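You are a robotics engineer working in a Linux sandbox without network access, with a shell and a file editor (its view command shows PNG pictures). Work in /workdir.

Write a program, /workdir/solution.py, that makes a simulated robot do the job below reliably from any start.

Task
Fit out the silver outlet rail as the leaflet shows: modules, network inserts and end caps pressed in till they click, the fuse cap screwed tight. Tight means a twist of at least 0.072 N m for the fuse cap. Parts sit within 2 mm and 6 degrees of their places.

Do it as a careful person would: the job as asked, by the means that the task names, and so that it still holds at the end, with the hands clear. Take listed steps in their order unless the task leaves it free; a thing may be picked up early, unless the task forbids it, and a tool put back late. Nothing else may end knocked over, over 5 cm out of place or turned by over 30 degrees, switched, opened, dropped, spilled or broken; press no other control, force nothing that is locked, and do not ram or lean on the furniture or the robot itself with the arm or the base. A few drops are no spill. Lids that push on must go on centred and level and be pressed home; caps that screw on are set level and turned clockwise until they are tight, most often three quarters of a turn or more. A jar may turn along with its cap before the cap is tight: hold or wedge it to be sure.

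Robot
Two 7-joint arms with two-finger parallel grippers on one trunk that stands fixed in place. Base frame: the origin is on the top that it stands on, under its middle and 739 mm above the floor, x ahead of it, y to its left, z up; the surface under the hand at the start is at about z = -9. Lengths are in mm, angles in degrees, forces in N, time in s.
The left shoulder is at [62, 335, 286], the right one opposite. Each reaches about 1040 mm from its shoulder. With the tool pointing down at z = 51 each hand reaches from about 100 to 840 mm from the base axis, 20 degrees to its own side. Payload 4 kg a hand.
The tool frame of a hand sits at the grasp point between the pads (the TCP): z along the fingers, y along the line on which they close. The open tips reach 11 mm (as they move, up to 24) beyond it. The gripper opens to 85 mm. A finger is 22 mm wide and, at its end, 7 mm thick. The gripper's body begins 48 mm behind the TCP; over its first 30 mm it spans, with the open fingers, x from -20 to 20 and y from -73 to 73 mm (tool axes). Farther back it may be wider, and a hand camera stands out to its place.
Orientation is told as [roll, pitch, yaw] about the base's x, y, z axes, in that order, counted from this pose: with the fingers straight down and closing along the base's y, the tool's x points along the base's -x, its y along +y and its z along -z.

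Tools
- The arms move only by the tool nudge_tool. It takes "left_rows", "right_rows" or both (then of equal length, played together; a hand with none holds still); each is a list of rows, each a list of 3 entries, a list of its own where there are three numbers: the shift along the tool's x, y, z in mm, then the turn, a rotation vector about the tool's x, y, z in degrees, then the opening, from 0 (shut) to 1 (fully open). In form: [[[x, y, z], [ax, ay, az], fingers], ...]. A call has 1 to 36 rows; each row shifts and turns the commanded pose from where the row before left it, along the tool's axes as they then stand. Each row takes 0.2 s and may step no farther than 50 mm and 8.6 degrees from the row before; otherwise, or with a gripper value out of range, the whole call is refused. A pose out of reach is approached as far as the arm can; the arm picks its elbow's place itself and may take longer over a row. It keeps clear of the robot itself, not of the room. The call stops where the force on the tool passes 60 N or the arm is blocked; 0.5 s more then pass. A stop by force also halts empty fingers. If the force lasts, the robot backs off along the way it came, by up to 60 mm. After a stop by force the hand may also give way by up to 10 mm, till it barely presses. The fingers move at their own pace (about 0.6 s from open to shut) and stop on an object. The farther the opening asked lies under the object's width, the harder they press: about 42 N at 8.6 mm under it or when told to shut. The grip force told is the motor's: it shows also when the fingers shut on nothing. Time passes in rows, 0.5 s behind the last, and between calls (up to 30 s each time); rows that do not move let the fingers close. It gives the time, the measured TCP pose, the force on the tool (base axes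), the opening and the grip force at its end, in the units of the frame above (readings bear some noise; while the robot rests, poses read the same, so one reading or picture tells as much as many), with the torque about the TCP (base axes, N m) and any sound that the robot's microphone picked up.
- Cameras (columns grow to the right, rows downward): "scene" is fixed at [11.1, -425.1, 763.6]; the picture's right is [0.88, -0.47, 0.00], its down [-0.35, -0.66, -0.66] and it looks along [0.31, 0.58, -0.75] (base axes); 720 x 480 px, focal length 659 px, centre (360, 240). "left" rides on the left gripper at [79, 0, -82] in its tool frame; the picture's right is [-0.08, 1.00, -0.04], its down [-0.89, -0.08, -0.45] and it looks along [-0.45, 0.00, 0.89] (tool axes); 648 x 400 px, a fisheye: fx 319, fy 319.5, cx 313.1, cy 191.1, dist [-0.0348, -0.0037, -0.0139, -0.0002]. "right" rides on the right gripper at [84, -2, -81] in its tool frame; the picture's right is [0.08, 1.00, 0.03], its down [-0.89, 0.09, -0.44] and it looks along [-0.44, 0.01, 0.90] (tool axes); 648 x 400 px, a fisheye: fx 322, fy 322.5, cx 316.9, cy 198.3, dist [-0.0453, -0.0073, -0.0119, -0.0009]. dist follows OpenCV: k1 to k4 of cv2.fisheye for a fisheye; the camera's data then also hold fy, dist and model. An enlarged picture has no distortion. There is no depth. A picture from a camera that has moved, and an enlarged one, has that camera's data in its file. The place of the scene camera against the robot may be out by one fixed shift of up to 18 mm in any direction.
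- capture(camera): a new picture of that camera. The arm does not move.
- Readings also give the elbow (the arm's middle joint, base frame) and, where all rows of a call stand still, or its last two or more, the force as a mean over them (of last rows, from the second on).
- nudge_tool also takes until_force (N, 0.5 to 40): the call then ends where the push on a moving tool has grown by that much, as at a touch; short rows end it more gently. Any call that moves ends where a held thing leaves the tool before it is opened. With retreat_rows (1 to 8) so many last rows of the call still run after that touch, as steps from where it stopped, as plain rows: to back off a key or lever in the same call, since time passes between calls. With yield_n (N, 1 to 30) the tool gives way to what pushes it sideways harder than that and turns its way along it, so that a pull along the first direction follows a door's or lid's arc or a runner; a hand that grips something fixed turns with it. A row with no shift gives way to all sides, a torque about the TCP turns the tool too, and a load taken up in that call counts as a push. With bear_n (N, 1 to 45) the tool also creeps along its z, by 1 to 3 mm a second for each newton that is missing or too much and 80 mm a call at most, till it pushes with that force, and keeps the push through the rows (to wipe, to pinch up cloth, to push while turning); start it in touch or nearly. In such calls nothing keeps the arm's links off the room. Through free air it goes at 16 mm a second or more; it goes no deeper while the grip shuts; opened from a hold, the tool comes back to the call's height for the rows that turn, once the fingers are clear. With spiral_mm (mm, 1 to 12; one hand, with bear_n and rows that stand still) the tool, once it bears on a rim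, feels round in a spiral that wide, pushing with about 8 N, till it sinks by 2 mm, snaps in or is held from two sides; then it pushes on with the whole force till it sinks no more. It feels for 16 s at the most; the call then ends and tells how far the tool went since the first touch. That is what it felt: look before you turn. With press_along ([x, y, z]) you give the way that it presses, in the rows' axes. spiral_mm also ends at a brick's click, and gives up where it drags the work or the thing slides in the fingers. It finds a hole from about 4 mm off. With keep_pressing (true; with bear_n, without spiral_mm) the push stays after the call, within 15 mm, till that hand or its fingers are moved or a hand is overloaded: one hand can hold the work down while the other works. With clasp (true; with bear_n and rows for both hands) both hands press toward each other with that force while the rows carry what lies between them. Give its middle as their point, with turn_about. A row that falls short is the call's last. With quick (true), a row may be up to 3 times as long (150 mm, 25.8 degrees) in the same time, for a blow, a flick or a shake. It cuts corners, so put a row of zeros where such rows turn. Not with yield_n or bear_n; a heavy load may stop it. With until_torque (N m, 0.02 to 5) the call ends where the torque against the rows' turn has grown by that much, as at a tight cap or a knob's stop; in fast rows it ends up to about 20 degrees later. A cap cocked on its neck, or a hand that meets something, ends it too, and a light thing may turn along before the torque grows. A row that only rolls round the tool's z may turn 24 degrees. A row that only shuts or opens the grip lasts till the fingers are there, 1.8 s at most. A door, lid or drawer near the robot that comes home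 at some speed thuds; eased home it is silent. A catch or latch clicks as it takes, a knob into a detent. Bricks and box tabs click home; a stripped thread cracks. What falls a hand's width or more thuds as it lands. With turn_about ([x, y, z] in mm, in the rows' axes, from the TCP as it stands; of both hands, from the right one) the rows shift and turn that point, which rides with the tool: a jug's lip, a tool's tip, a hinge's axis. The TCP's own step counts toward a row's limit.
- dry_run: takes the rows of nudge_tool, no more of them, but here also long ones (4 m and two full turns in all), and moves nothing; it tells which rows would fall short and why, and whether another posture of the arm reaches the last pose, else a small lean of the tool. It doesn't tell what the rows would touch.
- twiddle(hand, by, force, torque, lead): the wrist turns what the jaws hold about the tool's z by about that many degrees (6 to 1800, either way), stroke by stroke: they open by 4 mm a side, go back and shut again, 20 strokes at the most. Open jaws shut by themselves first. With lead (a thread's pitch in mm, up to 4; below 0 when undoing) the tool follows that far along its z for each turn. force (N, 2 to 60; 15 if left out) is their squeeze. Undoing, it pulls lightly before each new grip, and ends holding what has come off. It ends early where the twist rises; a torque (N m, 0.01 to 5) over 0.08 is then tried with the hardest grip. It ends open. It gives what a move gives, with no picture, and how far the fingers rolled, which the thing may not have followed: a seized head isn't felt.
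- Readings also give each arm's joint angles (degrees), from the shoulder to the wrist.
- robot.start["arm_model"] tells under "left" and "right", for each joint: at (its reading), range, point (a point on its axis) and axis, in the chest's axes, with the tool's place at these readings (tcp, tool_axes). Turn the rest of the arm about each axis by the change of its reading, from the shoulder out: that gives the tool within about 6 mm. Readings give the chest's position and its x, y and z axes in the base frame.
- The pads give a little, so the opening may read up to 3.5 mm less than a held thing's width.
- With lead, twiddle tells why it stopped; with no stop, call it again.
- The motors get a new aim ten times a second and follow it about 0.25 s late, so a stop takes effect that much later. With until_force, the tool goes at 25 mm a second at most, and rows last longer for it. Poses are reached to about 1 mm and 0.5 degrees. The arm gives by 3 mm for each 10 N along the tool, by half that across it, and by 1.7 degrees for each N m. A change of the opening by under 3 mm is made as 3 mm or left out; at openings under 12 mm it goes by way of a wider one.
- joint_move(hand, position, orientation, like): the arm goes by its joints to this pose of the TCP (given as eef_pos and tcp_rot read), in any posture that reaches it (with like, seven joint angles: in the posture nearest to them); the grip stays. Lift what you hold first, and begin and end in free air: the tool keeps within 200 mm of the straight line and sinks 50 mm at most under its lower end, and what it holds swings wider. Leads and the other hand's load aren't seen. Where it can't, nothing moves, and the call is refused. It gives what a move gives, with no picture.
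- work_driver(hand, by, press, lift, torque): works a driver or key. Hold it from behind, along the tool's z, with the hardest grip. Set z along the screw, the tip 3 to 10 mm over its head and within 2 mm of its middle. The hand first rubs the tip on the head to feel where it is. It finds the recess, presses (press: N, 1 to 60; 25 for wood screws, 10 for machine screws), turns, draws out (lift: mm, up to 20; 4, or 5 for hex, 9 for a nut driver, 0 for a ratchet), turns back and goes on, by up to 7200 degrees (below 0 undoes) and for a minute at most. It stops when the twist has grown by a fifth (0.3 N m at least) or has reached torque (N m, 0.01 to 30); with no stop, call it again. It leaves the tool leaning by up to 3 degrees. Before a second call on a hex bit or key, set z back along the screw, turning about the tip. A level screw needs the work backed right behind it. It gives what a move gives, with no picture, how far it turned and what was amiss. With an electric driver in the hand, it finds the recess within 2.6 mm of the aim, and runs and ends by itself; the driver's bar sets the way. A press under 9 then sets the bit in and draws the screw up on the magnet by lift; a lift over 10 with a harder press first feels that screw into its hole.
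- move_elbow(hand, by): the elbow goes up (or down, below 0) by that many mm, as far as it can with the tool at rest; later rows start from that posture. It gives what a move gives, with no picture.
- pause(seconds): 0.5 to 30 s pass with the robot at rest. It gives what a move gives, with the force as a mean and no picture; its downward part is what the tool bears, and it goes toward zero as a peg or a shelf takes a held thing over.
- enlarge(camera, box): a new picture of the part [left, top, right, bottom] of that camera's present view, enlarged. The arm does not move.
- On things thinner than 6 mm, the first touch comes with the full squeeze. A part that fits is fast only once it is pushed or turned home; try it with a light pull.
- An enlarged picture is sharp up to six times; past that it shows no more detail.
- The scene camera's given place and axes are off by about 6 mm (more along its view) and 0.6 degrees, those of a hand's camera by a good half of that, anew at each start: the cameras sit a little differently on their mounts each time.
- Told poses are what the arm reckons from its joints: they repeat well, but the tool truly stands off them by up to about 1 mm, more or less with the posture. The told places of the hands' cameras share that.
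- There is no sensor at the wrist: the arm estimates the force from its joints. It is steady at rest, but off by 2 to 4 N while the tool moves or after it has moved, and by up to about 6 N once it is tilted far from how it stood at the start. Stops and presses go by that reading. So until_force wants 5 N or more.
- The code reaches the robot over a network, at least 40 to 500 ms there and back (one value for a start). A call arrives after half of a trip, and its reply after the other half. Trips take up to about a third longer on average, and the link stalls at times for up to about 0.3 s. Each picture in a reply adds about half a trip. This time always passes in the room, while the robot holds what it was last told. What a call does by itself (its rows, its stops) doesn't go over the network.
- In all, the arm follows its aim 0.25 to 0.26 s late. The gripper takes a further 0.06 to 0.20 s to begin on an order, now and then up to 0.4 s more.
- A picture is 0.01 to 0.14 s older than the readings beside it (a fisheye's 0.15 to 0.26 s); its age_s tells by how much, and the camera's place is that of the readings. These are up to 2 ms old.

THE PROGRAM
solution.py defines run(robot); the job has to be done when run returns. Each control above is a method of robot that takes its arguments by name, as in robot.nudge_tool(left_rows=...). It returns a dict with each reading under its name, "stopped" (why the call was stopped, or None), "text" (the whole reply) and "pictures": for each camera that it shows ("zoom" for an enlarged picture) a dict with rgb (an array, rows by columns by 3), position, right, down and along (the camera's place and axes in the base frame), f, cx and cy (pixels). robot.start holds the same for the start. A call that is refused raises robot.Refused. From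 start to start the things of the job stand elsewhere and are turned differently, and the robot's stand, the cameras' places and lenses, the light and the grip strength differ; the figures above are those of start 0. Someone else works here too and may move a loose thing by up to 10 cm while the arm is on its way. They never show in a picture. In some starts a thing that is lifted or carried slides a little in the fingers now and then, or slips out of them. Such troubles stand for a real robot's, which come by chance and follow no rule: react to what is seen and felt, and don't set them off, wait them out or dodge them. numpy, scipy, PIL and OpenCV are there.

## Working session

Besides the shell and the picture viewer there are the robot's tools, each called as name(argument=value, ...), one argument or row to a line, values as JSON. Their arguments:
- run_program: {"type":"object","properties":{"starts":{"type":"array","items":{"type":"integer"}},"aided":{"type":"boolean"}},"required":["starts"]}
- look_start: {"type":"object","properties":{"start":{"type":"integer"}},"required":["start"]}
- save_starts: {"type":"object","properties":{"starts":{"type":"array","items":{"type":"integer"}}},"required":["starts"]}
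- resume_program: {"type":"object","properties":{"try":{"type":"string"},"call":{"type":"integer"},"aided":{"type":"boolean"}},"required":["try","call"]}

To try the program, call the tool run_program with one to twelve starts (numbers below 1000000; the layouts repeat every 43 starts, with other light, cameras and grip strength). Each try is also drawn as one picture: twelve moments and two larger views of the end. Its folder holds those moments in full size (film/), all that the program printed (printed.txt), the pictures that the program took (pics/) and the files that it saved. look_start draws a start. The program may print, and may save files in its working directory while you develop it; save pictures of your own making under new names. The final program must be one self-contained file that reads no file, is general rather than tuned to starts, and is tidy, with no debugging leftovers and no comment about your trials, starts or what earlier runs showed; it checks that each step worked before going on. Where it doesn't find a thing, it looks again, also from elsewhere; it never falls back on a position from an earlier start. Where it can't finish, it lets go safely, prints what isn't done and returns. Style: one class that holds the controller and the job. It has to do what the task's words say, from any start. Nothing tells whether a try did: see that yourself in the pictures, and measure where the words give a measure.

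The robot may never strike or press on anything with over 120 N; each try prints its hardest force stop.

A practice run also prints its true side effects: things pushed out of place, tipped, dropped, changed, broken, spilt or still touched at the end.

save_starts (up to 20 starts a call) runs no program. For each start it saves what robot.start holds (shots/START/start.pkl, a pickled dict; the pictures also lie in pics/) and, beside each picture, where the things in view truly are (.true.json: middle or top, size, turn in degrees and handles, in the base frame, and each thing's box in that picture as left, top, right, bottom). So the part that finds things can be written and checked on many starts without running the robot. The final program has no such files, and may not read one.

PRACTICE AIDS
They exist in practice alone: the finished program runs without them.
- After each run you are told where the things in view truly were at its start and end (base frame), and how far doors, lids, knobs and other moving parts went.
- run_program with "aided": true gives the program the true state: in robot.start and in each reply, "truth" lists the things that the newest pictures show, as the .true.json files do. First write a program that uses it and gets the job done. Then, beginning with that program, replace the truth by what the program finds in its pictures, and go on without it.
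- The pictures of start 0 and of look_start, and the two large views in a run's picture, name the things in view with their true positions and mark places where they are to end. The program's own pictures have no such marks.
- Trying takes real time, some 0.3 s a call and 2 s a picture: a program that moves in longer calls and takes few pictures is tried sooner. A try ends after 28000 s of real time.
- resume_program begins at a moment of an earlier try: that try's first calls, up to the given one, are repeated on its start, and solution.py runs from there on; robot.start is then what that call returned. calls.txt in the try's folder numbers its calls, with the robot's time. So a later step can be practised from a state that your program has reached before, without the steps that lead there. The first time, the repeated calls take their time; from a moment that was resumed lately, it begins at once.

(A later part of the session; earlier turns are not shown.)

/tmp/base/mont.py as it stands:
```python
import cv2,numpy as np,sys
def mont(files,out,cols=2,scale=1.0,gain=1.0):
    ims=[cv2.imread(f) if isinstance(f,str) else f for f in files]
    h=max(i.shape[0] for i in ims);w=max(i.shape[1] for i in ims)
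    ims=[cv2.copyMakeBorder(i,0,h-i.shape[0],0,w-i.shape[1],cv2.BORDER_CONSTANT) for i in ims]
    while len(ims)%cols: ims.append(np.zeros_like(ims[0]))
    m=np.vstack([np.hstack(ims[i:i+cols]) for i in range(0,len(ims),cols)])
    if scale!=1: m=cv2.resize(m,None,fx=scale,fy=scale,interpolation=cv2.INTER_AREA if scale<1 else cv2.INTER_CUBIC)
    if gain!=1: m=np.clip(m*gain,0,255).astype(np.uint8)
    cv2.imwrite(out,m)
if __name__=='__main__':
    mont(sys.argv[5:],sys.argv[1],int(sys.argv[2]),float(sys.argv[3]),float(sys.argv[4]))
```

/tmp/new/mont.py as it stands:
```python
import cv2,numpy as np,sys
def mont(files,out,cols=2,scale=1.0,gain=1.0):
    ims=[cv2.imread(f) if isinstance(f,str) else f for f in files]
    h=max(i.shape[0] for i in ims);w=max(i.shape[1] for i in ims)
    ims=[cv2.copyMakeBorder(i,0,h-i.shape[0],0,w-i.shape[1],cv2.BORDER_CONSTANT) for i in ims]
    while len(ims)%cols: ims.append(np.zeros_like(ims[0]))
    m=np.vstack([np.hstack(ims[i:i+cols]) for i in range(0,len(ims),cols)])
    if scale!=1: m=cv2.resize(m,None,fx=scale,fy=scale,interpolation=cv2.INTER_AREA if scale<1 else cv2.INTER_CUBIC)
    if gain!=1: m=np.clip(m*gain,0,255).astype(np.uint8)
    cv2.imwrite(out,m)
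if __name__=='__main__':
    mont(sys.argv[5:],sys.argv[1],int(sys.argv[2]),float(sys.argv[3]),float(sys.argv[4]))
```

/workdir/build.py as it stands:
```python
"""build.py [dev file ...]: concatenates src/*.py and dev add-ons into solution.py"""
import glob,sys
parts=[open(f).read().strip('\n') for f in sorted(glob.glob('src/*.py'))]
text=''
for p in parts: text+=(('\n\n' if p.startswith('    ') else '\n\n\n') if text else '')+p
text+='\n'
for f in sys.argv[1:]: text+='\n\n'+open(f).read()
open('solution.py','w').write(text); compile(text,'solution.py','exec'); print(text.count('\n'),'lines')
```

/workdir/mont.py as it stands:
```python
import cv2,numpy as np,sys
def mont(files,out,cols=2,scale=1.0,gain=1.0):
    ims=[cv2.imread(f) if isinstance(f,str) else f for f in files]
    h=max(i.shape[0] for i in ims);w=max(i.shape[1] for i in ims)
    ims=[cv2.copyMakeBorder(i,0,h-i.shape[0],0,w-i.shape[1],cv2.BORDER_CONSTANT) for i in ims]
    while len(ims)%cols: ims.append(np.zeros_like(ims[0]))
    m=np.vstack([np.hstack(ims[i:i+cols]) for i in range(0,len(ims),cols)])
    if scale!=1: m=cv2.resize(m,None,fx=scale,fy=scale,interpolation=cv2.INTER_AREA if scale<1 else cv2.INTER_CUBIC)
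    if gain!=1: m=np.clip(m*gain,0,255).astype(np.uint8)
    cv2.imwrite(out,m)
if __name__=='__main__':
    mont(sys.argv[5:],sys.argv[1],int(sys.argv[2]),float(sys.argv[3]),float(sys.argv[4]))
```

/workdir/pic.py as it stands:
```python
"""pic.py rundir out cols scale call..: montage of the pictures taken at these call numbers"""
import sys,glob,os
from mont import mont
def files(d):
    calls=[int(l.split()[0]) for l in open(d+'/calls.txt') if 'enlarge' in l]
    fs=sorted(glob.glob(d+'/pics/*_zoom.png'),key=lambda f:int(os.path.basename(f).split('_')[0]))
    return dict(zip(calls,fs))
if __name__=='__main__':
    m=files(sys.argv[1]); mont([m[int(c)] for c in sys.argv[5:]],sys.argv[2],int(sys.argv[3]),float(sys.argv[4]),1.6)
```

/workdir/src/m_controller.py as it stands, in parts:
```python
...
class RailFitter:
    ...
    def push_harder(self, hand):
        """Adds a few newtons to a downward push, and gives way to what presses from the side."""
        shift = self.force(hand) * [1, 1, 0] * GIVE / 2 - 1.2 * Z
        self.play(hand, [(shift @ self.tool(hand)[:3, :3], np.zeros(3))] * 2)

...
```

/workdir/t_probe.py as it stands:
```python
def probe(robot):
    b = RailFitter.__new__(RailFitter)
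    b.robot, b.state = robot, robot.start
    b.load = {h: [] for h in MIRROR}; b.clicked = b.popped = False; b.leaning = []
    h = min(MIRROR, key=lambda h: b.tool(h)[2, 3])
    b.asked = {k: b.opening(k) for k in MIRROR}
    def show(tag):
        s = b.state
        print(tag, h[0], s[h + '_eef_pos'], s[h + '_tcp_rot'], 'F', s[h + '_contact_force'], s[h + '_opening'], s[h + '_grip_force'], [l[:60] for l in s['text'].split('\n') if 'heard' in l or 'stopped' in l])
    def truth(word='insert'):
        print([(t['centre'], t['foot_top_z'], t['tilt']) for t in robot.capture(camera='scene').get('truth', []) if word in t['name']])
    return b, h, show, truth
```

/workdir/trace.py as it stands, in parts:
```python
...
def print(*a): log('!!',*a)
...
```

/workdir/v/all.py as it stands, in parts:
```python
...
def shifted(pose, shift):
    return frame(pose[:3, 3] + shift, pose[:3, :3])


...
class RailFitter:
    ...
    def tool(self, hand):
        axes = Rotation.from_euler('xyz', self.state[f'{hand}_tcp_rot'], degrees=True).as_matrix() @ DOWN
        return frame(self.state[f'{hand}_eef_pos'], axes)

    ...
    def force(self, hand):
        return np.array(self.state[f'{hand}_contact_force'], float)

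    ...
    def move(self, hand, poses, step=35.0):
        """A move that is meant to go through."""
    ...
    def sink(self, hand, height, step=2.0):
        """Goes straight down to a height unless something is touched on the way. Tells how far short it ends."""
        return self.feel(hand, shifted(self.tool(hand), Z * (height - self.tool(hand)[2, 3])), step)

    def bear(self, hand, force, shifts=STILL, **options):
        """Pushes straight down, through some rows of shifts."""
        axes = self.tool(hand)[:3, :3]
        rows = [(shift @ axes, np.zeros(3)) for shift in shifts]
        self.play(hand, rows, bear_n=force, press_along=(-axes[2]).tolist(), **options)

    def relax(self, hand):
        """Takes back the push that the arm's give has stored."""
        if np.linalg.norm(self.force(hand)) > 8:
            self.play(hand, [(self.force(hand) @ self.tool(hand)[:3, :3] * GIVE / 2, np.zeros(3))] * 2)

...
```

```bash
cd /workdir; wc -l v/plan_new.txt; grep -c FAIL v/plan_new.txt; tail -1 runs/045_start242/calls.txt; n=$(grep twiddle runs/045_start242/calls.txt | tail -1 | cut -d' ' -f1); awk -v n=$n '$1>n && $4!="joint_move"' runs/045_start242/calls.txt | awk '{printf "%s:%s%s ", $1,(substr($4,1,1)=="e"?"E":sprintf("%.1f",$2-p)),""; p=$2} END{print ""}'; cat > solution.py <<'E'
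def run(robot):
    for t in robot.capture(camera='scene').get('truth', []):
        if any(k in t['name'] for k in ('insert', 'module')):
            print(t['name'][:14], t['centre'][2], t['foot_top_z'])
E
```

```text
42 v/plan_new.txt
0
630 1254.3 s joint_move
324:682.7 325:1.0 326:5.9 342:32.4 343:E 344:1.3 345:2.4 346:1.2 347:1.1 348:1.2 351:5.0 352:E 353:0.9 354:2.4 355:1.4 356:1.5 357:6.8 358:0.8 360:2.9 361:E 362:1.3 363:2.2 364:1.1 365:1.2 366:2.5 367:E 368:0.9 369:2.7 370:1.0 371:1.5 372:3.1 391:43.3 392:E 393:1.3 394:2.4 395:1.2 396:1.1 397:4.8 398:E 399:0.9 400:2.4 401:1.4 402:1.6 403:3.5 422:40.2 423:E 424:1.3 425:2.3 426:1.2 427:1.2 428:2.1 429:E 430:1.8 431:1.5 432:2.0 433:0.9 434:1.0 435:1.4 438:7.0 439:2.7 440:0.8 441:3.9 451:20.9 452:E 453:1.5 454:2.1 455:1.2 456:1.2 457:4.4 458:E 459:1.1 460:2.4 461:1.4 462:1.6 463:3.6 464:0.8 477:25.9 478:E 479:1.2 480:2.3 481:1.2 482:1.2 483:2.0 484:0.7 485:E 486:1.8 487:1.7 488:1.0 489:2.3 490:1.0 491:1.0 492:2.2 498:10.6 499:E 500:1.3 501:2.4 502:1.2 503:1.1 504:5.4 505:E 506:1.0 507:2.4 508:1.9 509:1.5 510:2.0 511:0.8 518:13.4 519:E 520:1.1 521:2.2 522:1.2 523:1.2 524:4.8 525:E 526:1.6 527:2.4 528:1.0 529:3.1 530:2.0 531:1.9 532:2.0 533:1.0 534:7.7 535:1.0 536:1.9 537:1.3 545:16.8 546:E 553:17.9 554:E 555:2.6 575:41.7 576:E 577:1.3 578:2.4 579:1.9 580:1.1 581:5.8 582:E 583:1.1 584:2.3 585:1.0 586:1.5 587:3.2 592:8.8 593:E 594:1.4 595:2.9 596:1.0 597:1.3 598:2.1 599:E 600:1.9 601:2.3 602:1.0 603:2.9 604:1.0 605:1.2 606:1.3 607:0.8 611:8.2 612:2.5 613:2.0 614:1.9 615:2.0 616:1.0 617:7.7 618:1.0 619:0.9 620:0.8 
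```

resume_program(
  try="045_start242",
  call=630,
  aided=true,
)

```text
start 242: the program ran to its end; ended at 1254 s after 1 calls; force stops 0; side effects: none; picture: runs/055_start242/film.png
truly, at the start (base frame, mm): black switch module middle [280.0, -104.0, 23.0], turned -7.0 degrees; grey fuse module middle [334.0, -1.0, 21.0], turned -126.0 degrees; white mains module middle [284.0, -189.0, 21.0], turned -141.0 degrees; white mains module middle [365.0, -93.0, 21.0], turned 100.0 degrees; red backup module middle [362.0, -193.0, 21.0], turned 97.0 degrees; green charger module middle [288.0, -40.0, 21.0], turned -123.0 degrees; yellow video module middle [289.0, -268.0, 21.0], turned -145.0 degrees; teal data module middle [258.0, 86.0, 21.0], turned 83.0 degrees; fuse cap middle [370.0, -332.0, 18.0], turned 37.0 degrees; network insert middle [323.0, -325.0, 12.0], turned 120.0 degrees; blue end cap middle [338.0, 81.0, 14.0], turned 147.0 degrees; network insert middle [233.0, -359.0, 12.0], turned 128.0 degrees; blue end cap middle [347.0, -395.0, 14.0], turned -78.0 degrees; outlet rail leaflet middle [512.0, -141.0, 131.0], turned -89.0 degrees; teal t-shirt middle [252.0, -567.0, 39.0], its own corners (two of the hem, then the upper outer ends) [[388.0, -608.0, 0.0], [252.0, -585.0, -1.0], [336.0, -488.0, 1.0], [322.0, -644.0, -1.0]], the middle of its top edge [112.0, -559.0, 7.0], 13% lying open; outlet kit board middle [265.0, -150.0, 7.0], turned -89.0 degrees
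truly, at the end (base frame, mm): black switch module middle [186.0, -14.0, 35.0], turned -89.0 degrees; grey fuse module middle [187.0, -45.0, 33.0], turned -89.0 degrees; white mains module middle [187.0, -84.0, 33.0], turned -89.0 degrees; white mains module middle [187.0, -130.0, 33.0], turned 91.0 degrees; red backup module middle [188.0, -176.0, 33.0], turned 91.0 degrees; green charger module middle [188.0, -215.0, 33.0], turned -89.0 degrees; yellow video module middle [189.0, -246.0, 33.0], turned -89.0 degrees; teal data module middle [189.0, -284.0, 34.0], turned -89.0 degrees; fuse cap middle [187.0, -45.0, 54.0], turned 78.0 degrees; network insert middle [177.0, -284.0, 51.0], turned 91.0 degrees; blue end cap middle [185.0, 13.0, 29.0], turned -89.0 degrees; network insert middle [201.0, -284.0, 51.0], turned 91.0 degrees; blue end cap middle [190.0, -319.0, 29.0], turned 91.0 degrees; teal t-shirt middle [252.0, -567.0, 39.0], its own corners (two of the hem, then the upper outer ends) [[388.0, -608.0, 0.0], [252.0, -585.0, -1.0], [336.0, -488.0, 1.0], [322.0, -644.0, -1.0]], the middle of its top edge [112.0, -559.0, 7.0], 13% lying open
black switch m 35.0 [16.0, 53.0]
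grey fuse modu 33.0 [16.0, 50.0]
white mains mo 33.0 [16.0, 50.0]
white mains mo 33.0 [16.0, 50.0]
red backup mod 33.0 [16.0, 50.0]
green charger  33.0 [16.0, 50.0]
yellow video m 33.0 [16.0, 50.0]
teal data modu 34.0 [17.0, 51.0]
network insert 51.0 [39.0, 62.0]
network insert 51.0 [40.0, 62.0]
```

```bash
cd /workdir && n=$(grep twiddle runs/045_start242/calls.txt | head -1 | cut -d' ' -f1); awk -v n=$n '$1<=n && $1>n-75 && $4!="joint_move"' runs/045_start242/calls.txt | awk '{printf "%s:%s ", $1,(substr($4,1,1)=="e"?"E":sprintf("%.1f",$2-p)); p=$2} END{print ""}'; python pic.py runs/045_start242 v/s242.png 3 0.55 $(awk -v n=$n '$1<=n && $4=="enlarge"{print $1}' runs/045_start242/calls.txt | tail -6); awk -v n=$n '$1<=n && $4=="enlarge"{print $1}' runs/045_start242/calls.txt | tail -6 | tr '\n' ' '
```

```text
209:391.8 210:1.4 211:1.1 212:1.2 213:1.2 214:2.2 215:2.0 216:1.9 217:1.0 218:0.9 219:0.8 220:3.8 227:12.3 228:E 229:1.2 230:2.2 231:1.1 232:1.2 233:6.4 234:E 235:1.4 236:2.0 237:3.0 238:1.4 239:1.0 240:1.4 241:1.0 242:2.3 243:2.0 244:2.5 245:1.0 246:1.5 247:0.9 248:8.1 251:4.4 252:E 253:1.1 254:2.3 255:1.2 256:1.2 257:3.3 258:E 259:1.9 260:1.8 261:0.9 262:2.0 263:1.4 264:1.0 265:1.2 266:0.8 279:25.8 280:1.8 281:1.2 282:0.9 283:7.5 
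198 204 228 234 252 258 
```

View /workdir/v/s242.png

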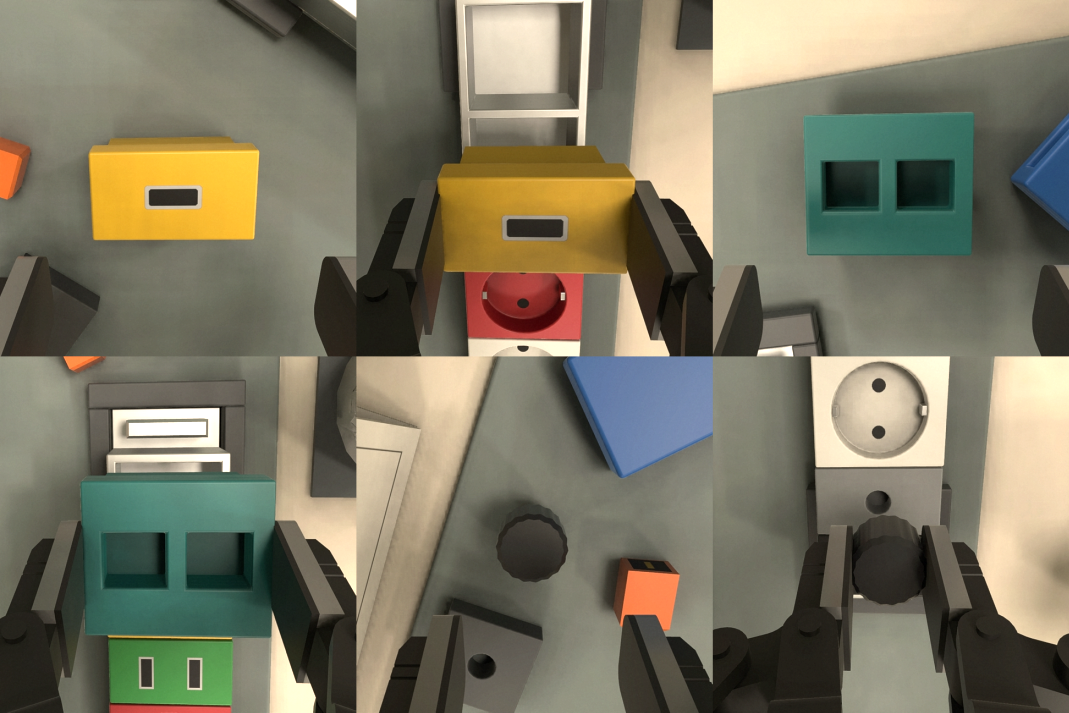

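```bash
cd /workdir && python build.py t_probe.py >/dev/null; cat >> solution.py <<'E'


def run(robot):
    b, h, show, truth = probe(robot)
    show('start'); truth('teal data')
    b.relax(h); show('relax'); truth('teal data')
    z = b.tool(h)[2, 3]
    b.move(h, [shifted(b.tool(h), Z * 22)], 15); show('up'); truth('teal data')
    b.sink(h, z - 4, 4); show('touch')
    for f in (8, 18, 32, 45):
        b.bear(h, f); show(f)
    truth('teal data')
    for i in range(3):
        if np.linalg.norm(b.force(h)) < 53:
            b.push_harder(h); show('extra')
    b.relax(h); show('relax')
    b.move(h, [shifted(b.tool(h), Z * 25)], 15); show('up'); truth('teal data'); truth('yellow')
E
```

```text
(no output)
```

resume_program(
  try="045_start242",
  call=244,
  aided=true,
)

```text
start 242: the program ran to its end; ended at 473 s after 20 calls; force stops 0; side effects: none; picture: runs/056_start242/film.png
truly, at the start (base frame, mm): black switch module middle [280.0, -104.0, 23.0], turned -7.0 degrees; grey fuse module middle [334.0, -1.0, 21.0], turned -126.0 degrees; white mains module middle [284.0, -189.0, 21.0], turned -141.0 degrees; white mains module middle [365.0, -93.0, 21.0], turned 100.0 degrees; red backup module middle [362.0, -193.0, 21.0], turned 97.0 degrees; green charger module middle [288.0, -40.0, 21.0], turned -123.0 degrees; yellow video module middle [289.0, -268.0, 21.0], turned -145.0 degrees; teal data module middle [258.0, 86.0, 21.0], turned 83.0 degrees; fuse cap middle [370.0, -332.0, 18.0], turned 37.0 degrees; network insert middle [323.0, -325.0, 12.0], turned 120.0 degrees; blue end cap middle [338.0, 81.0, 14.0], turned 147.0 degrees; network insert middle [233.0, -359.0, 12.0], turned 128.0 degrees; blue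 end cap middle [347.0, -395.0, 14.0], turned -78.0 degrees; outlet rail leaflet middle [512.0, -141.0, 131.0], turned -89.0 degrees; teal t-shirt middle [252.0, -567.0, 39.0], its own corners (two of the hem, then the upper outer ends) [[388.0, -608.0, 0.0], [252.0, -585.0, -1.0], [336.0, -488.0, 1.0], [322.0, -644.0, -1.0]], the middle of its top edge [112.0, -559.0, 7.0], 13% lying open; outlet kit board middle [265.0, -150.0, 7.0], turned -89.0 degrees
truly, at the end (base frame, mm): black switch module middle [188.0, -12.0, 35.0], turned -89.0 degrees; grey fuse module middle [188.0, -43.0, 33.0], turned -89.0 degrees; white mains module middle [188.0, -81.0, 33.0], turned -89.0 degrees; white mains module middle [189.0, -128.0, 33.0], turned 91.0 degrees; red backup module middle [190.0, -174.0, 33.0], turned 91.0 degrees; green charger module middle [190.0, -213.0, 33.0], turned -89.0 degrees; yellow video module middle [191.0, -243.0, 33.0], turned -89.0 degrees; teal data module middle [191.0, -282.0, 34.0], turned -89.0 degrees; fuse cap middle [370.0, -332.0, 18.0], turned 37.0 degrees; network insert middle [323.0, -325.0, 12.0], turned 122.0 degrees; blue end cap middle [338.0, 81.0, 14.0], turned 149.0 degrees; network insert middle [233.0, -359.0, 12.0], turned 130.0 degrees; blue end cap middle [348.0, -396.0, 14.0], turned -80.0 degrees; outlet rail middle [189.0, -151.0, 22.0], turned -89.0 degrees; outlet kit board middle [265.0, -151.0, 7.0], turned -89.0 degrees; teal t-shirt middle [252.0, -567.0, 39.0], its own corners (two of the hem, then the upper outer ends) [[388.0, -608.0, 0.0], [252.0, -585.0, -1.0], [336.0, -488.0, 1.0], [322.0, -644.0, -1.0]], the middle of its top edge [112.0, -559.0, 7.0], 13% lying open
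start l [185.1, -285.8, 74.2] [0.9, 20.3, 90.5] F [-8.0, 12.0, 31.3] 33.7 8.0 ['heard: snap']
[([191.0, -284.0, 34.0], [16.0, 51.0], 1)]
relax l [186.2, -283.7, 74.7] [0.6, 20.2, 90.8] F [-6.2, 3.7, 15.8] 32.6 4.2 []
[([191.0, -284.0, 34.0], [16.0, 51.0], 1)]
up l [187.1, -283.9, 97.4] [0.5, 20.2, 90.7] F [-3.1, 0.4, 0.0] 35.4 0.0 []
[([191.0, -284.0, 34.0], [16.0, 51.0], 1)]
touch l [186.3, -283.7, 75.2] [0.6, 20.1, 90.7] F [-2.2, 1.9, 1.0] 35.4 0.1 ['stopped in row 7 (left hand): the force on the tool changed ']
8 l [186.3, -283.9, 75.0] [0.7, 20.2, 90.6] F [-2.3, 4.7, 7.8] 35.4 0.7 []
18 l [182.5, -284.5, 74.4] [1.5, 20.3, 90.4] F [-6.7, 9.2, 18.6] 33.7 4.9 []
32 l [181.5, -284.7, 73.9] [1.5, 20.6, 90.2] F [-8.2, 15.3, 32.7] 34.3 8.6 []
45 l [181.3, -284.8, 73.6] [1.4, 20.7, 90.3] F [-8.6, 21.3, 44.9] 35.4 12.6 []
[([191.0, -284.0, 34.0], [16.0, 51.0], 1)]
extra l [181.3, -284.7, 73.5] [1.4, 21.2, 90.4] F [-7.7, 17.1, 45.8] 35.4 13.3 []
extra l [181.1, -284.5, 73.4] [1.2, 21.7, 90.4] F [-5.7, 14.7, 49.1] 35.7 15.4 []
extra l [180.4, -284.8, 73.3] [1.0, 22.0, 90.3] F [-6.2, 11.4, 50.0] 35.7 15.5 []
relax l [178.8, -284.0, 73.5] [1.1, 22.4, 90.7] F [-4.6, -7.1, 24.9] 34.0 5.3 []
up l [178.5, -283.8, 98.0] [1.1, 22.7, 90.6] F [-2.4, 1.9, -1.9] 32.6 0.1 []
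[([191.0, -282.0, 34.0], [16.0, 51.0], 1)]
[([191.0, -243.0, 33.0], [16.0, 51.0], 0)]
```

```bash
cd /workdir && python build.py && wc -l solution.py && python -m py_compile solution.py && tail -30 solution.py && grep -n "probe\|trace\|open(" solution.py | head
```

```text
2087 lines
2087 solution.py
    def complete(self, seat):
        """Works at a seat until its part is home, if the module that holds the seat is."""
        ready = all(other.done for other in self.seats if other.kind == HOSTS.get(seat.kind))
        for _ in range(12 * ready):
            try:
                if not seat.done:
                    self.advance(seat)
            except Setback as setback:
                print(f'{seat.kind}: {setback}')
            self.mind_pops(seat)

    def fit_out(self):
        """Does the job, comes back to what has not worked, and ends with the hands clear."""
        for _ in range(3):
            try:
                if not self.seats:
                    self.survey()
            except Setback as setback:
                print(setback)
        for seat in self.seats * 3:
            self.complete(seat)
        for hand in self.berths:
            with contextlib.suppress(Setback):
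                self.park(hand)
        left = [seat.kind for seat in self.seats if not seat.done] if self.seats else ['everything']
        print(f'Not done: {", ".join(left)}.' if left else 'The rail is fitted out.')


def run(robot):
    RailFitter(robot).fit_out()
78:    cosine = (np.trace(a[:3, :3].T @ b[:3, :3]) - 1) / 2
```

```bash
cd /workdir && cp solution.py final_b.py && cp -r src src_057 && md5sum solution.py
```

```text
fd2a45fedd83c5027cf2fd0636d94892  solution.py
```

run_program(
  starts=[253,254,255,256,257,258],
)

```text
start 253: the program ran to its end; ended at 1427 s after 670 calls; force stops 0; side effects: none; picture: runs/057_start253/film.png
truly, at the start (base frame, mm): black switch module middle [356.0, -30.0, 15.0], turned -175.0 degrees; grey fuse module middle [320.0, 368.0, 9.0], turned -102.0 degrees; white mains module middle [240.0, 265.0, 17.0], turned 145.0 degrees; white mains module middle [378.0, 38.0, 17.0], turned -78.0 degrees; red backup module middle [280.0, 59.0, 17.0], turned -170.0 degrees; green charger module middle [275.0, 195.0, 17.0], turned 26.0 degrees; yellow video module middle [327.0, 108.0, 17.0], turned -147.0 degrees; teal data module middle [425.0, 137.0, 14.0], turned 20.0 degrees; fuse cap middle [298.0, -97.0, 14.0], turned 97.0 degrees; network insert middle [334.0, -79.0, 12.0], turned -104.0 degrees; blue end cap middle [350.0, 241.0, 21.0], turned -76.0 degrees; network insert middle [456.0, -158.0, 3.0], turned -79.0 degrees; blue end cap middle [302.0, -35.0, 10.0], turned 27.0 degrees; teal t-shirt middle [323.0, -341.0, 36.0], its own corners (two of the hem, then the upper outer ends) [[464.0, -365.0, -3.0], [325.0, -359.0, -3.0], [397.0, -253.0, -2.0], [403.0, -409.0, -4.0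]], the middle of its top edge [183.0, -352.0, 4.0], 13% lying open; outlet rail leaflet middle [572.0, 116.0, 128.0], turned -82.0 degrees; outlet kit board middle [282.0, 73.0, 4.0], turned -82.0 degrees
truly, at the end (base frame, mm): black switch module middle [189.0, 193.0, 31.0], turned 98.0 degrees; grey fuse module middle [193.0, 164.0, 29.0], turned -82.0 degrees; white mains module middle [199.0, 128.0, 29.0], turned 99.0 degrees; white mains module middle [205.0, 84.0, 29.0], turned -82.0 degrees; red backup module middle [212.0, 41.0, 29.0], turned -82.0 degrees; green charger module middle [217.0, 5.0, 29.0], turned 98.0 degrees; yellow video module middle [221.0, -25.0, 29.0], turned -82.0 degrees; teal data module middle [226.0, -61.0, 29.0], turned -82.0 degrees; fuse cap middle [193.0, 164.0, 48.0], turned -126.0 degrees; network insert middle [215.0, -62.0, 45.0], turned -82.0 degrees; blue end cap middle [185.0, 219.0, 25.0], turned -82.0 degrees; network insert middle [238.0, -59.0, 45.0], turned 98.0 degrees; blue end cap middle [231.0, -94.0, 25.0], turned -82.0 degrees; teal t-shirt middle [323.0, -341.0, 36.0], its own corners (two of the hem, then the upper outer ends) [[464.0, -365.0, -3.0], [325.0, -359.0, -3.0], [397.0, -253.0, -2.0], [403.0, -409.0, -4.0]], the middle of its top edge [183.0, -352.0, 4.0], 13% lying open; clear dome middle [285.0, 1009.0, 35.0], turned -82.0 degrees; plant cutting middle [202.0, 997.0, 41.0], turned 128.0 degrees
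black: the right arm does not get there
black: the right arm does not get there
green: it slipped out of the fingers
The rail is fitted out.

start 254: the program ran to its end; ended at 1341 s after 640 calls; force stops 0; side effects: none; picture: runs/057_start254/film.png
truly, at the start (base frame, mm): black switch module middle [277.0, -91.0, 22.0], turned 92.0 degrees; grey fuse module middle [301.0, 0.0, 21.0], turned -72.0 degrees; white mains module middle [360.0, -78.0, 21.0], turned 85.0 degrees; white mains module middle [267.0, -158.0, 21.0], turned -94.0 degrees; red backup module middle [361.0, -166.0, 21.0], turned -84.0 degrees; green charger module middle [254.0, 133.0, 21.0], turned 113.0 degrees; yellow video module middle [263.0, -224.0, 21.0], turned -75.0 degrees; teal data module middle [269.0, 76.0, 21.0], turned -70.0 degrees; fuse cap middle [384.0, -215.0, 17.0], turned 117.0 degrees; network insert middle [321.0, -273.0, 11.0], turned -136.0 degrees; blue end cap middle [403.0, 11.0, 11.0], turned 3.0 degrees; network insert middle [206.0, -351.0, 11.0], turned 129.0 degrees; blue end cap middle [344.0, -351.0, 13.0], turned -7.0 degrees; outlet rail leaflet middle [549.0, -109.0, 130.0], turned -87.0 degrees; teal t-shirt middle [261.0, -543.0, 39.0], its own corners (two of the hem, then the upper outer ends) [[400.0, -579.0, -1.0], [262.0, -562.0, -1.0], [343.0, -461.0, 0.0], [336.0, -617.0, -1.0]], the middle of its top edge [121.0, -542.0, 7.0], 13% lying open; outlet kit board middle [256.0, -127.0, 7.0], turned -87.0 degrees
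truly, at the end (base frame, mm): black switch module middle [172.0, 4.0, 34.0], turned 94.0 degrees; grey fuse module middle [173.0, -26.0, 33.0], turned -86.0 degrees; white mains module middle [179.0, -110.0, 33.0], turned 94.0 degrees; white mains module middle [176.0, -64.0, 33.0], turned -87.0 degrees; red backup module middle [182.0, -156.0, 33.0], turned -86.0 degrees; green charger module middle [184.0, -194.0, 33.0], turned 94.0 degrees; yellow video module middle [186.0, -225.0, 33.0], turned -86.0 degrees; teal data module middle [188.0, -263.0, 33.0], turned -86.0 degrees; fuse cap middle [173.0, -26.0, 53.0], turned -81.0 degrees; network insert middle [177.0, -264.0, 50.0], turned 94.0 degrees; blue end cap middle [170.0, 32.0, 29.0], turned 93.0 degrees; network insert middle [200.0, -262.0, 49.0], turned 94.0 degrees; blue end cap middle [190.0, -298.0, 29.0], turned 94.0 degrees; teal t-shirt middle [261.0, -543.0, 39.0], its own corners (two of the hem, then the upper outer ends) [[400.0, -579.0, -1.0], [262.0, -562.0, -1.0], [343.0, -461.0, 0.0], [336.0, -617.0, -1.0]], the middle of its top edge [121.0, -542.0, 7.0], 13% lying open
white: the fingers did not close on it
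The rail is fitted out.

start 255: the program ran to its end; ended at 1212 s after 512 calls; force stops 0; side effects: none; picture: runs/057_start255/film.png
truly, at the start (base frame, mm): black switch module middle [462.0, 208.0, 14.0], turned -118.0 degrees; grey fuse module middle [345.0, -11.0, 13.0], turned 4.0 degrees; white mains module middle [437.0, 109.0, 13.0], turned 123.0 degrees; white mains module middle [369.0, 70.0, 13.0], turned -95.0 degrees; red backup module middle [445.0, 28.0, 13.0], turned -72.0 degrees; green charger module middle [354.0, 139.0, 13.0], turned -46.0 degrees; yellow video module middle [395.0, 195.0, 13.0], turned -5.0 degrees; teal data module middle [387.0, 279.0, 13.0], turned -80.0 degrees; fuse cap middle [345.0, -133.0, 10.0], turned 152.0 degrees; network insert middle [349.0, -64.0, 4.0], turned 98.0 degrees; blue end cap middle [538.0, 241.0, 0.0], turned -117.0 degrees; network insert middle [230.0, -164.0, -1.0], turned 6.0 degrees; blue end cap middle [394.0, -95.0, 6.0], turned 61.0 degrees; outlet kit board middle [353.0, 103.0, 0.0], turned -101.0 degrees; outlet rail middle [284.0, 117.0, 13.0], turned -101.0 degrees; outlet rail leaflet middle [641.0, 47.0, 124.0], turned -101.0 degrees
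truly, at the end (base frame, mm): black switch module middle [310.0, 240.0, 25.0], turned -101.0 degrees; grey fuse module middle [304.0, 212.0, 24.0], turned 79.0 degrees; white mains module middle [290.0, 137.0, 24.0], turned 79.0 degrees; white mains module middle [298.0, 178.0, 24.0], turned -101.0 degrees; red backup module middle [281.0, 96.0, 24.0], turned -101.0 degrees; green charger module middle [275.0, 61.0, 24.0], turned -101.0 degrees; yellow video module middle [269.0, 34.0, 24.0], turned 79.0 degrees; teal data module middle [262.0, -1.0, 24.0], turned -101.0 degrees; fuse cap middle [304.0, 212.0, 42.0], turned -108.0 degrees; network insert middle [273.0, -3.0, 39.0], turned -101.0 degrees; blue end cap middle [315.0, 264.0, 20.0], turned -101.0 degrees; network insert middle [252.0, 1.0, 39.0], turned -102.0 degrees; blue end cap middle [256.0, -32.0, 20.0], turned -101.0 degrees; teal t-shirt middle [253.0, -301.0, 33.0], its own corners (two of the hem, then the upper outer ends) [[378.0, -370.0, -7.0], [249.0, -319.0, -7.0], [352.0, -242.0, -6.0], [307.0, -392.0, -7.0]], the middle of its top edge [118.0, -265.0, 1.0], 13% lying open
insert: it slipped out of the fingers
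The rail is fitted out.

start 256: the program ran to its end; ended at 1500 s after 653 calls; force stops 0; side effects: none; picture: runs/057_start256/film.png
truly, at the start (base frame, mm): black switch module middle [263.0, -235.0, 17.0], turned 171.0 degrees; grey fuse module middle [317.0, 1.0, 19.0], turned -73.0 degrees; white mains module middle [274.0, -152.0, 19.0], turned 22.0 degrees; white mains module middle [356.0, -159.0, 19.0], turned 168.0 degrees; red backup module middle [244.0, 84.0, 19.0], turned -68.0 degrees; green charger module middle [271.0, -56.0, 19.0], turned -69.0 degrees; yellow video module middle [245.0, -8.0, 19.0], turned -150.0 degrees; teal data module middle [344.0, -80.0, 19.0], turned 57.0 degrees; fuse cap middle [408.0, -224.0, 11.0], turned 21.0 degrees; network insert middle [322.0, -342.0, 11.0], turned 15.0 degrees; blue end cap middle [334.0, 123.0, 13.0], turned -77.0 degrees; network insert middle [401.0, -374.0, 6.0], turned -94.0 degrees; blue end cap middle [401.0, -321.0, 13.0], turned -84.0 degrees; outlet rail leaflet middle [524.0, -59.0, 131.0], turned -82.0 degrees; teal t-shirt middle [302.0, -530.0, 40.0], its own corners (two of the hem, then the upper outer ends) [[444.0, -553.0, 0.0], [305.0, -549.0, 0.0], [375.0, -441.0, 1.0], [383.0, -598.0, 0.0]], the middle of its top edge [163.0, -543.0, 8.0], 13% lying open; outlet kit board middle [258.0, -116.0, 7.0], turned -81.0 degrees
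truly, at the end (base frame, mm): black switch module middle [174.0, -11.0, 32.0], turned -81.0 degrees; grey fuse module middle [178.0, -38.0, 31.0], turned -81.0 degrees; white mains module middle [184.0, -73.0, 31.0], turned 100.0 degrees; white mains module middle [190.0, -114.0, 31.0], turned -81.0 degrees; red backup module middle [197.0, -155.0, 31.0], turned -81.0 degrees; green charger module middle [202.0, -189.0, 31.0], turned -81.0 degrees; yellow video module middle [207.0, -217.0, 31.0], turned -81.0 degrees; teal data module middle [212.0, -251.0, 31.0], turned 99.0 degrees; fuse cap middle [178.0, -38.0, 49.0], turned -54.0 degrees; network insert middle [202.0, -253.0, 46.0], turned 99.0 degrees; blue end cap middle [170.0, 14.0, 27.0], turned -81.0 degrees; network insert middle [223.0, -249.0, 46.0], turned -81.0 degrees; blue end cap middle [217.0, -282.0, 27.0], turned -81.0 degrees; teal t-shirt middle [302.0, -530.0, 40.0], its own corners (two of the hem, then the upper outer ends) [[444.0, -553.0, 0.0], [305.0, -549.0, 0.0], [375.0, -441.0, 1.0], [383.0, -598.0, 0.0]], the middle of its top edge [163.0, -543.0, 8.0], 13% lying open
end cap: it is not where it was
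The rail is fitted out.

start 257: the program ran to its end; ended at 1548 s after 659 calls; force stops 0; side effects: none; picture: runs/057_start257/film.png
truly, at the start (base frame, mm): black switch module middle [259.0, -264.0, 12.0], turned 9.0 degrees; grey fuse module middle [215.0, 59.0, 14.0], turned 78.0 degrees; white mains module middle [265.0, 115.0, 14.0], turned -169.0 degrees; white mains module middle [343.0, -50.0, 14.0], turned 27.0 degrees; red backup module middle [275.0, -168.0, 14.0], turned -100.0 degrees; green charger module middle [331.0, 11.0, 14.0], turned 105.0 degrees; yellow video module middle [258.0, -68.0, 14.0], turned 97.0 degrees; teal data module middle [359.0, -152.0, 14.0], turned -89.0 degrees; fuse cap middle [359.0, -212.0, 12.0], turned -153.0 degrees; network insert middle [279.0, -328.0, 5.0], turned -147.0 degrees; blue end cap middle [333.0, 70.0, 18.0], turned 17.0 degrees; network insert middle [306.0, -373.0, 5.0], turned 4.0 degrees; blue end cap middle [336.0, -302.0, 6.0], turned -147.0 degrees; teal t-shirt middle [301.0, -537.0, 32.0], its own corners (two of the hem, then the upper outer ends) [[442.0, -557.0, -8.0], [304.0, -555.0, -8.0], [372.0, -447.0, -7.0], [383.0, -603.0, -8.0]], the middle of its top edge [161.0, -552.0, 0.0], 13% lying open; outlet rail leaflet middle [529.0, -164.0, 123.0], turned -81.0 degrees; outlet kit board middle [249.0, -124.0, 0.0], turned -80.0 degrees
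truly, at the end (base frame, mm): black switch module middle [149.0, -2.0, 28.0], turned 100.0 degrees; grey fuse module middle [155.0, -32.0, 26.0], turned 100.0 degrees; white mains module middle [169.0, -117.0, 26.0], turned -80.0 degrees; white mains module middle [161.0, -71.0, 26.0], turned -80.0 degrees; red backup module middle [177.0, -162.0, 26.0], turned -80.0 degrees; green charger module middle [184.0, -201.0, 26.0], turned 100.0 degrees; yellow video module middle [189.0, -231.0, 26.0], turned 100.0 degrees; teal data module middle [196.0, -269.0, 26.0], turned -80.0 degrees; fuse cap middle [155.0, -32.0, 47.0], turned 97.0 degrees; network insert middle [208.0, -267.0, 43.0], turned 100.0 degrees; blue end cap middle [145.0, 26.0, 22.0], turned 100.0 degrees; network insert middle [184.0, -272.0, 43.0], turned 100.0 degrees; blue end cap middle [202.0, -304.0, 22.0], turned 100.0 degrees; teal t-shirt middle [301.0, -537.0, 32.0], its own corners (two of the hem, then the upper outer ends) [[442.0, -557.0, -8.0], [304.0, -555.0, -8.0], [372.0, -447.0, -7.0], [383.0, -603.0, -8.0]], the middle of its top edge [161.0, -552.0, 0.0], 13% lying open
grey: the fingers did not close on it
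teal: the fingers did not close on it
fuse cap: it is not where it was
insert: it slipped out of the fingers
The rail is fitted out.

start 258: the program ran to its end; ended at 1158 s after 534 calls; force stops 0; side effects: none; picture: runs/057_start258/film.png
truly, at the start (base frame, mm): black switch module middle [307.0, 76.0, 13.0], turned -56.0 degrees; grey fuse module middle [411.0, 278.0, 10.0], turned -119.0 degrees; white mains module middle [357.0, 2.0, 12.0], turned -73.0 degrees; white mains module middle [422.0, 11.0, 11.0], turned 135.0 degrees; red backup module middle [349.0, 286.0, 12.0], turned -137.0 degrees; green charger module middle [297.0, -63.0, 12.0], turned -88.0 degrees; yellow video module middle [343.0, 174.0, 12.0], turned -54.0 degrees; teal data module middle [383.0, 102.0, 12.0], turned -171.0 degrees; fuse cap middle [441.0, -68.0, 3.0], turned 81.0 degrees; network insert middle [349.0, -108.0, 3.0], turned -55.0 degrees; blue end cap middle [291.0, 221.0, 5.0], turned -13.0 degrees; network insert middle [281.0, -166.0, 3.0], turned -160.0 degrees; blue end cap middle [401.0, -143.0, 16.0], turned 90.0 degrees; outlet rail leaflet middle [570.0, 167.0, 123.0], turned -83.0 degrees; teal t-shirt middle [298.0, -371.0, 32.0], its own corners (two of the hem, then the upper outer ends) [[436.0, -406.0, -8.0], [298.0, -390.0, -8.0], [379.0, -289.0, -7.0], [372.0, -445.0, -9.0]], the middle of its top edge [157.0, -370.0, 0.0], 13% lying open; outlet kit board middle [292.0, 45.0, -1.0], turned -86.0 degrees
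truly, at the end (base frame, mm): black switch module middle [214.0, 168.0, 24.0], turned -87.0 degrees; grey fuse module middle [216.0, 140.0, 23.0], turned -87.0 degrees; white mains module middle [218.0, 105.0, 23.0], turned -87.0 degrees; white mains module middle [220.0, 62.0, 23.0], turned 93.0 degrees; red backup module middle [223.0, 20.0, 23.0], turned -87.0 degrees; green charger module middle [225.0, -15.0, 23.0], turned -87.0 degrees; yellow video module middle [226.0, -43.0, 23.0], turned -87.0 degrees; teal data module middle [228.0, -79.0, 23.0], turned -87.0 degrees; fuse cap middle [216.0, 140.0, 42.0], turned -96.0 degrees; network insert middle [217.0, -79.0, 38.0], turned 93.0 degrees; blue end cap middle [213.0, 194.0, 19.0], turned 93.0 degrees; network insert middle [239.0, -78.0, 38.0], turned 93.0 degrees; blue end cap middle [230.0, -111.0, 19.0], turned 93.0 degrees; teal t-shirt middle [298.0, -371.0, 32.0], its own corners (two of the hem, then the upper outer ends) [[436.0, -406.0, -8.0], [298.0, -390.0, -8.0], [379.0, -289.0, -7.0], [372.0, -445.0, -9.0]], the middle of its top edge [157.0, -370.0, 0.0], 13% lying open; clear dome middle [375.0, 977.0, 30.0], turned -86.0 degrees; plant cutting middle [290.0, 972.0, 37.0], turned 124.0 degrees
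fuse cap: it is not where it was
The rail is fitted out.
```

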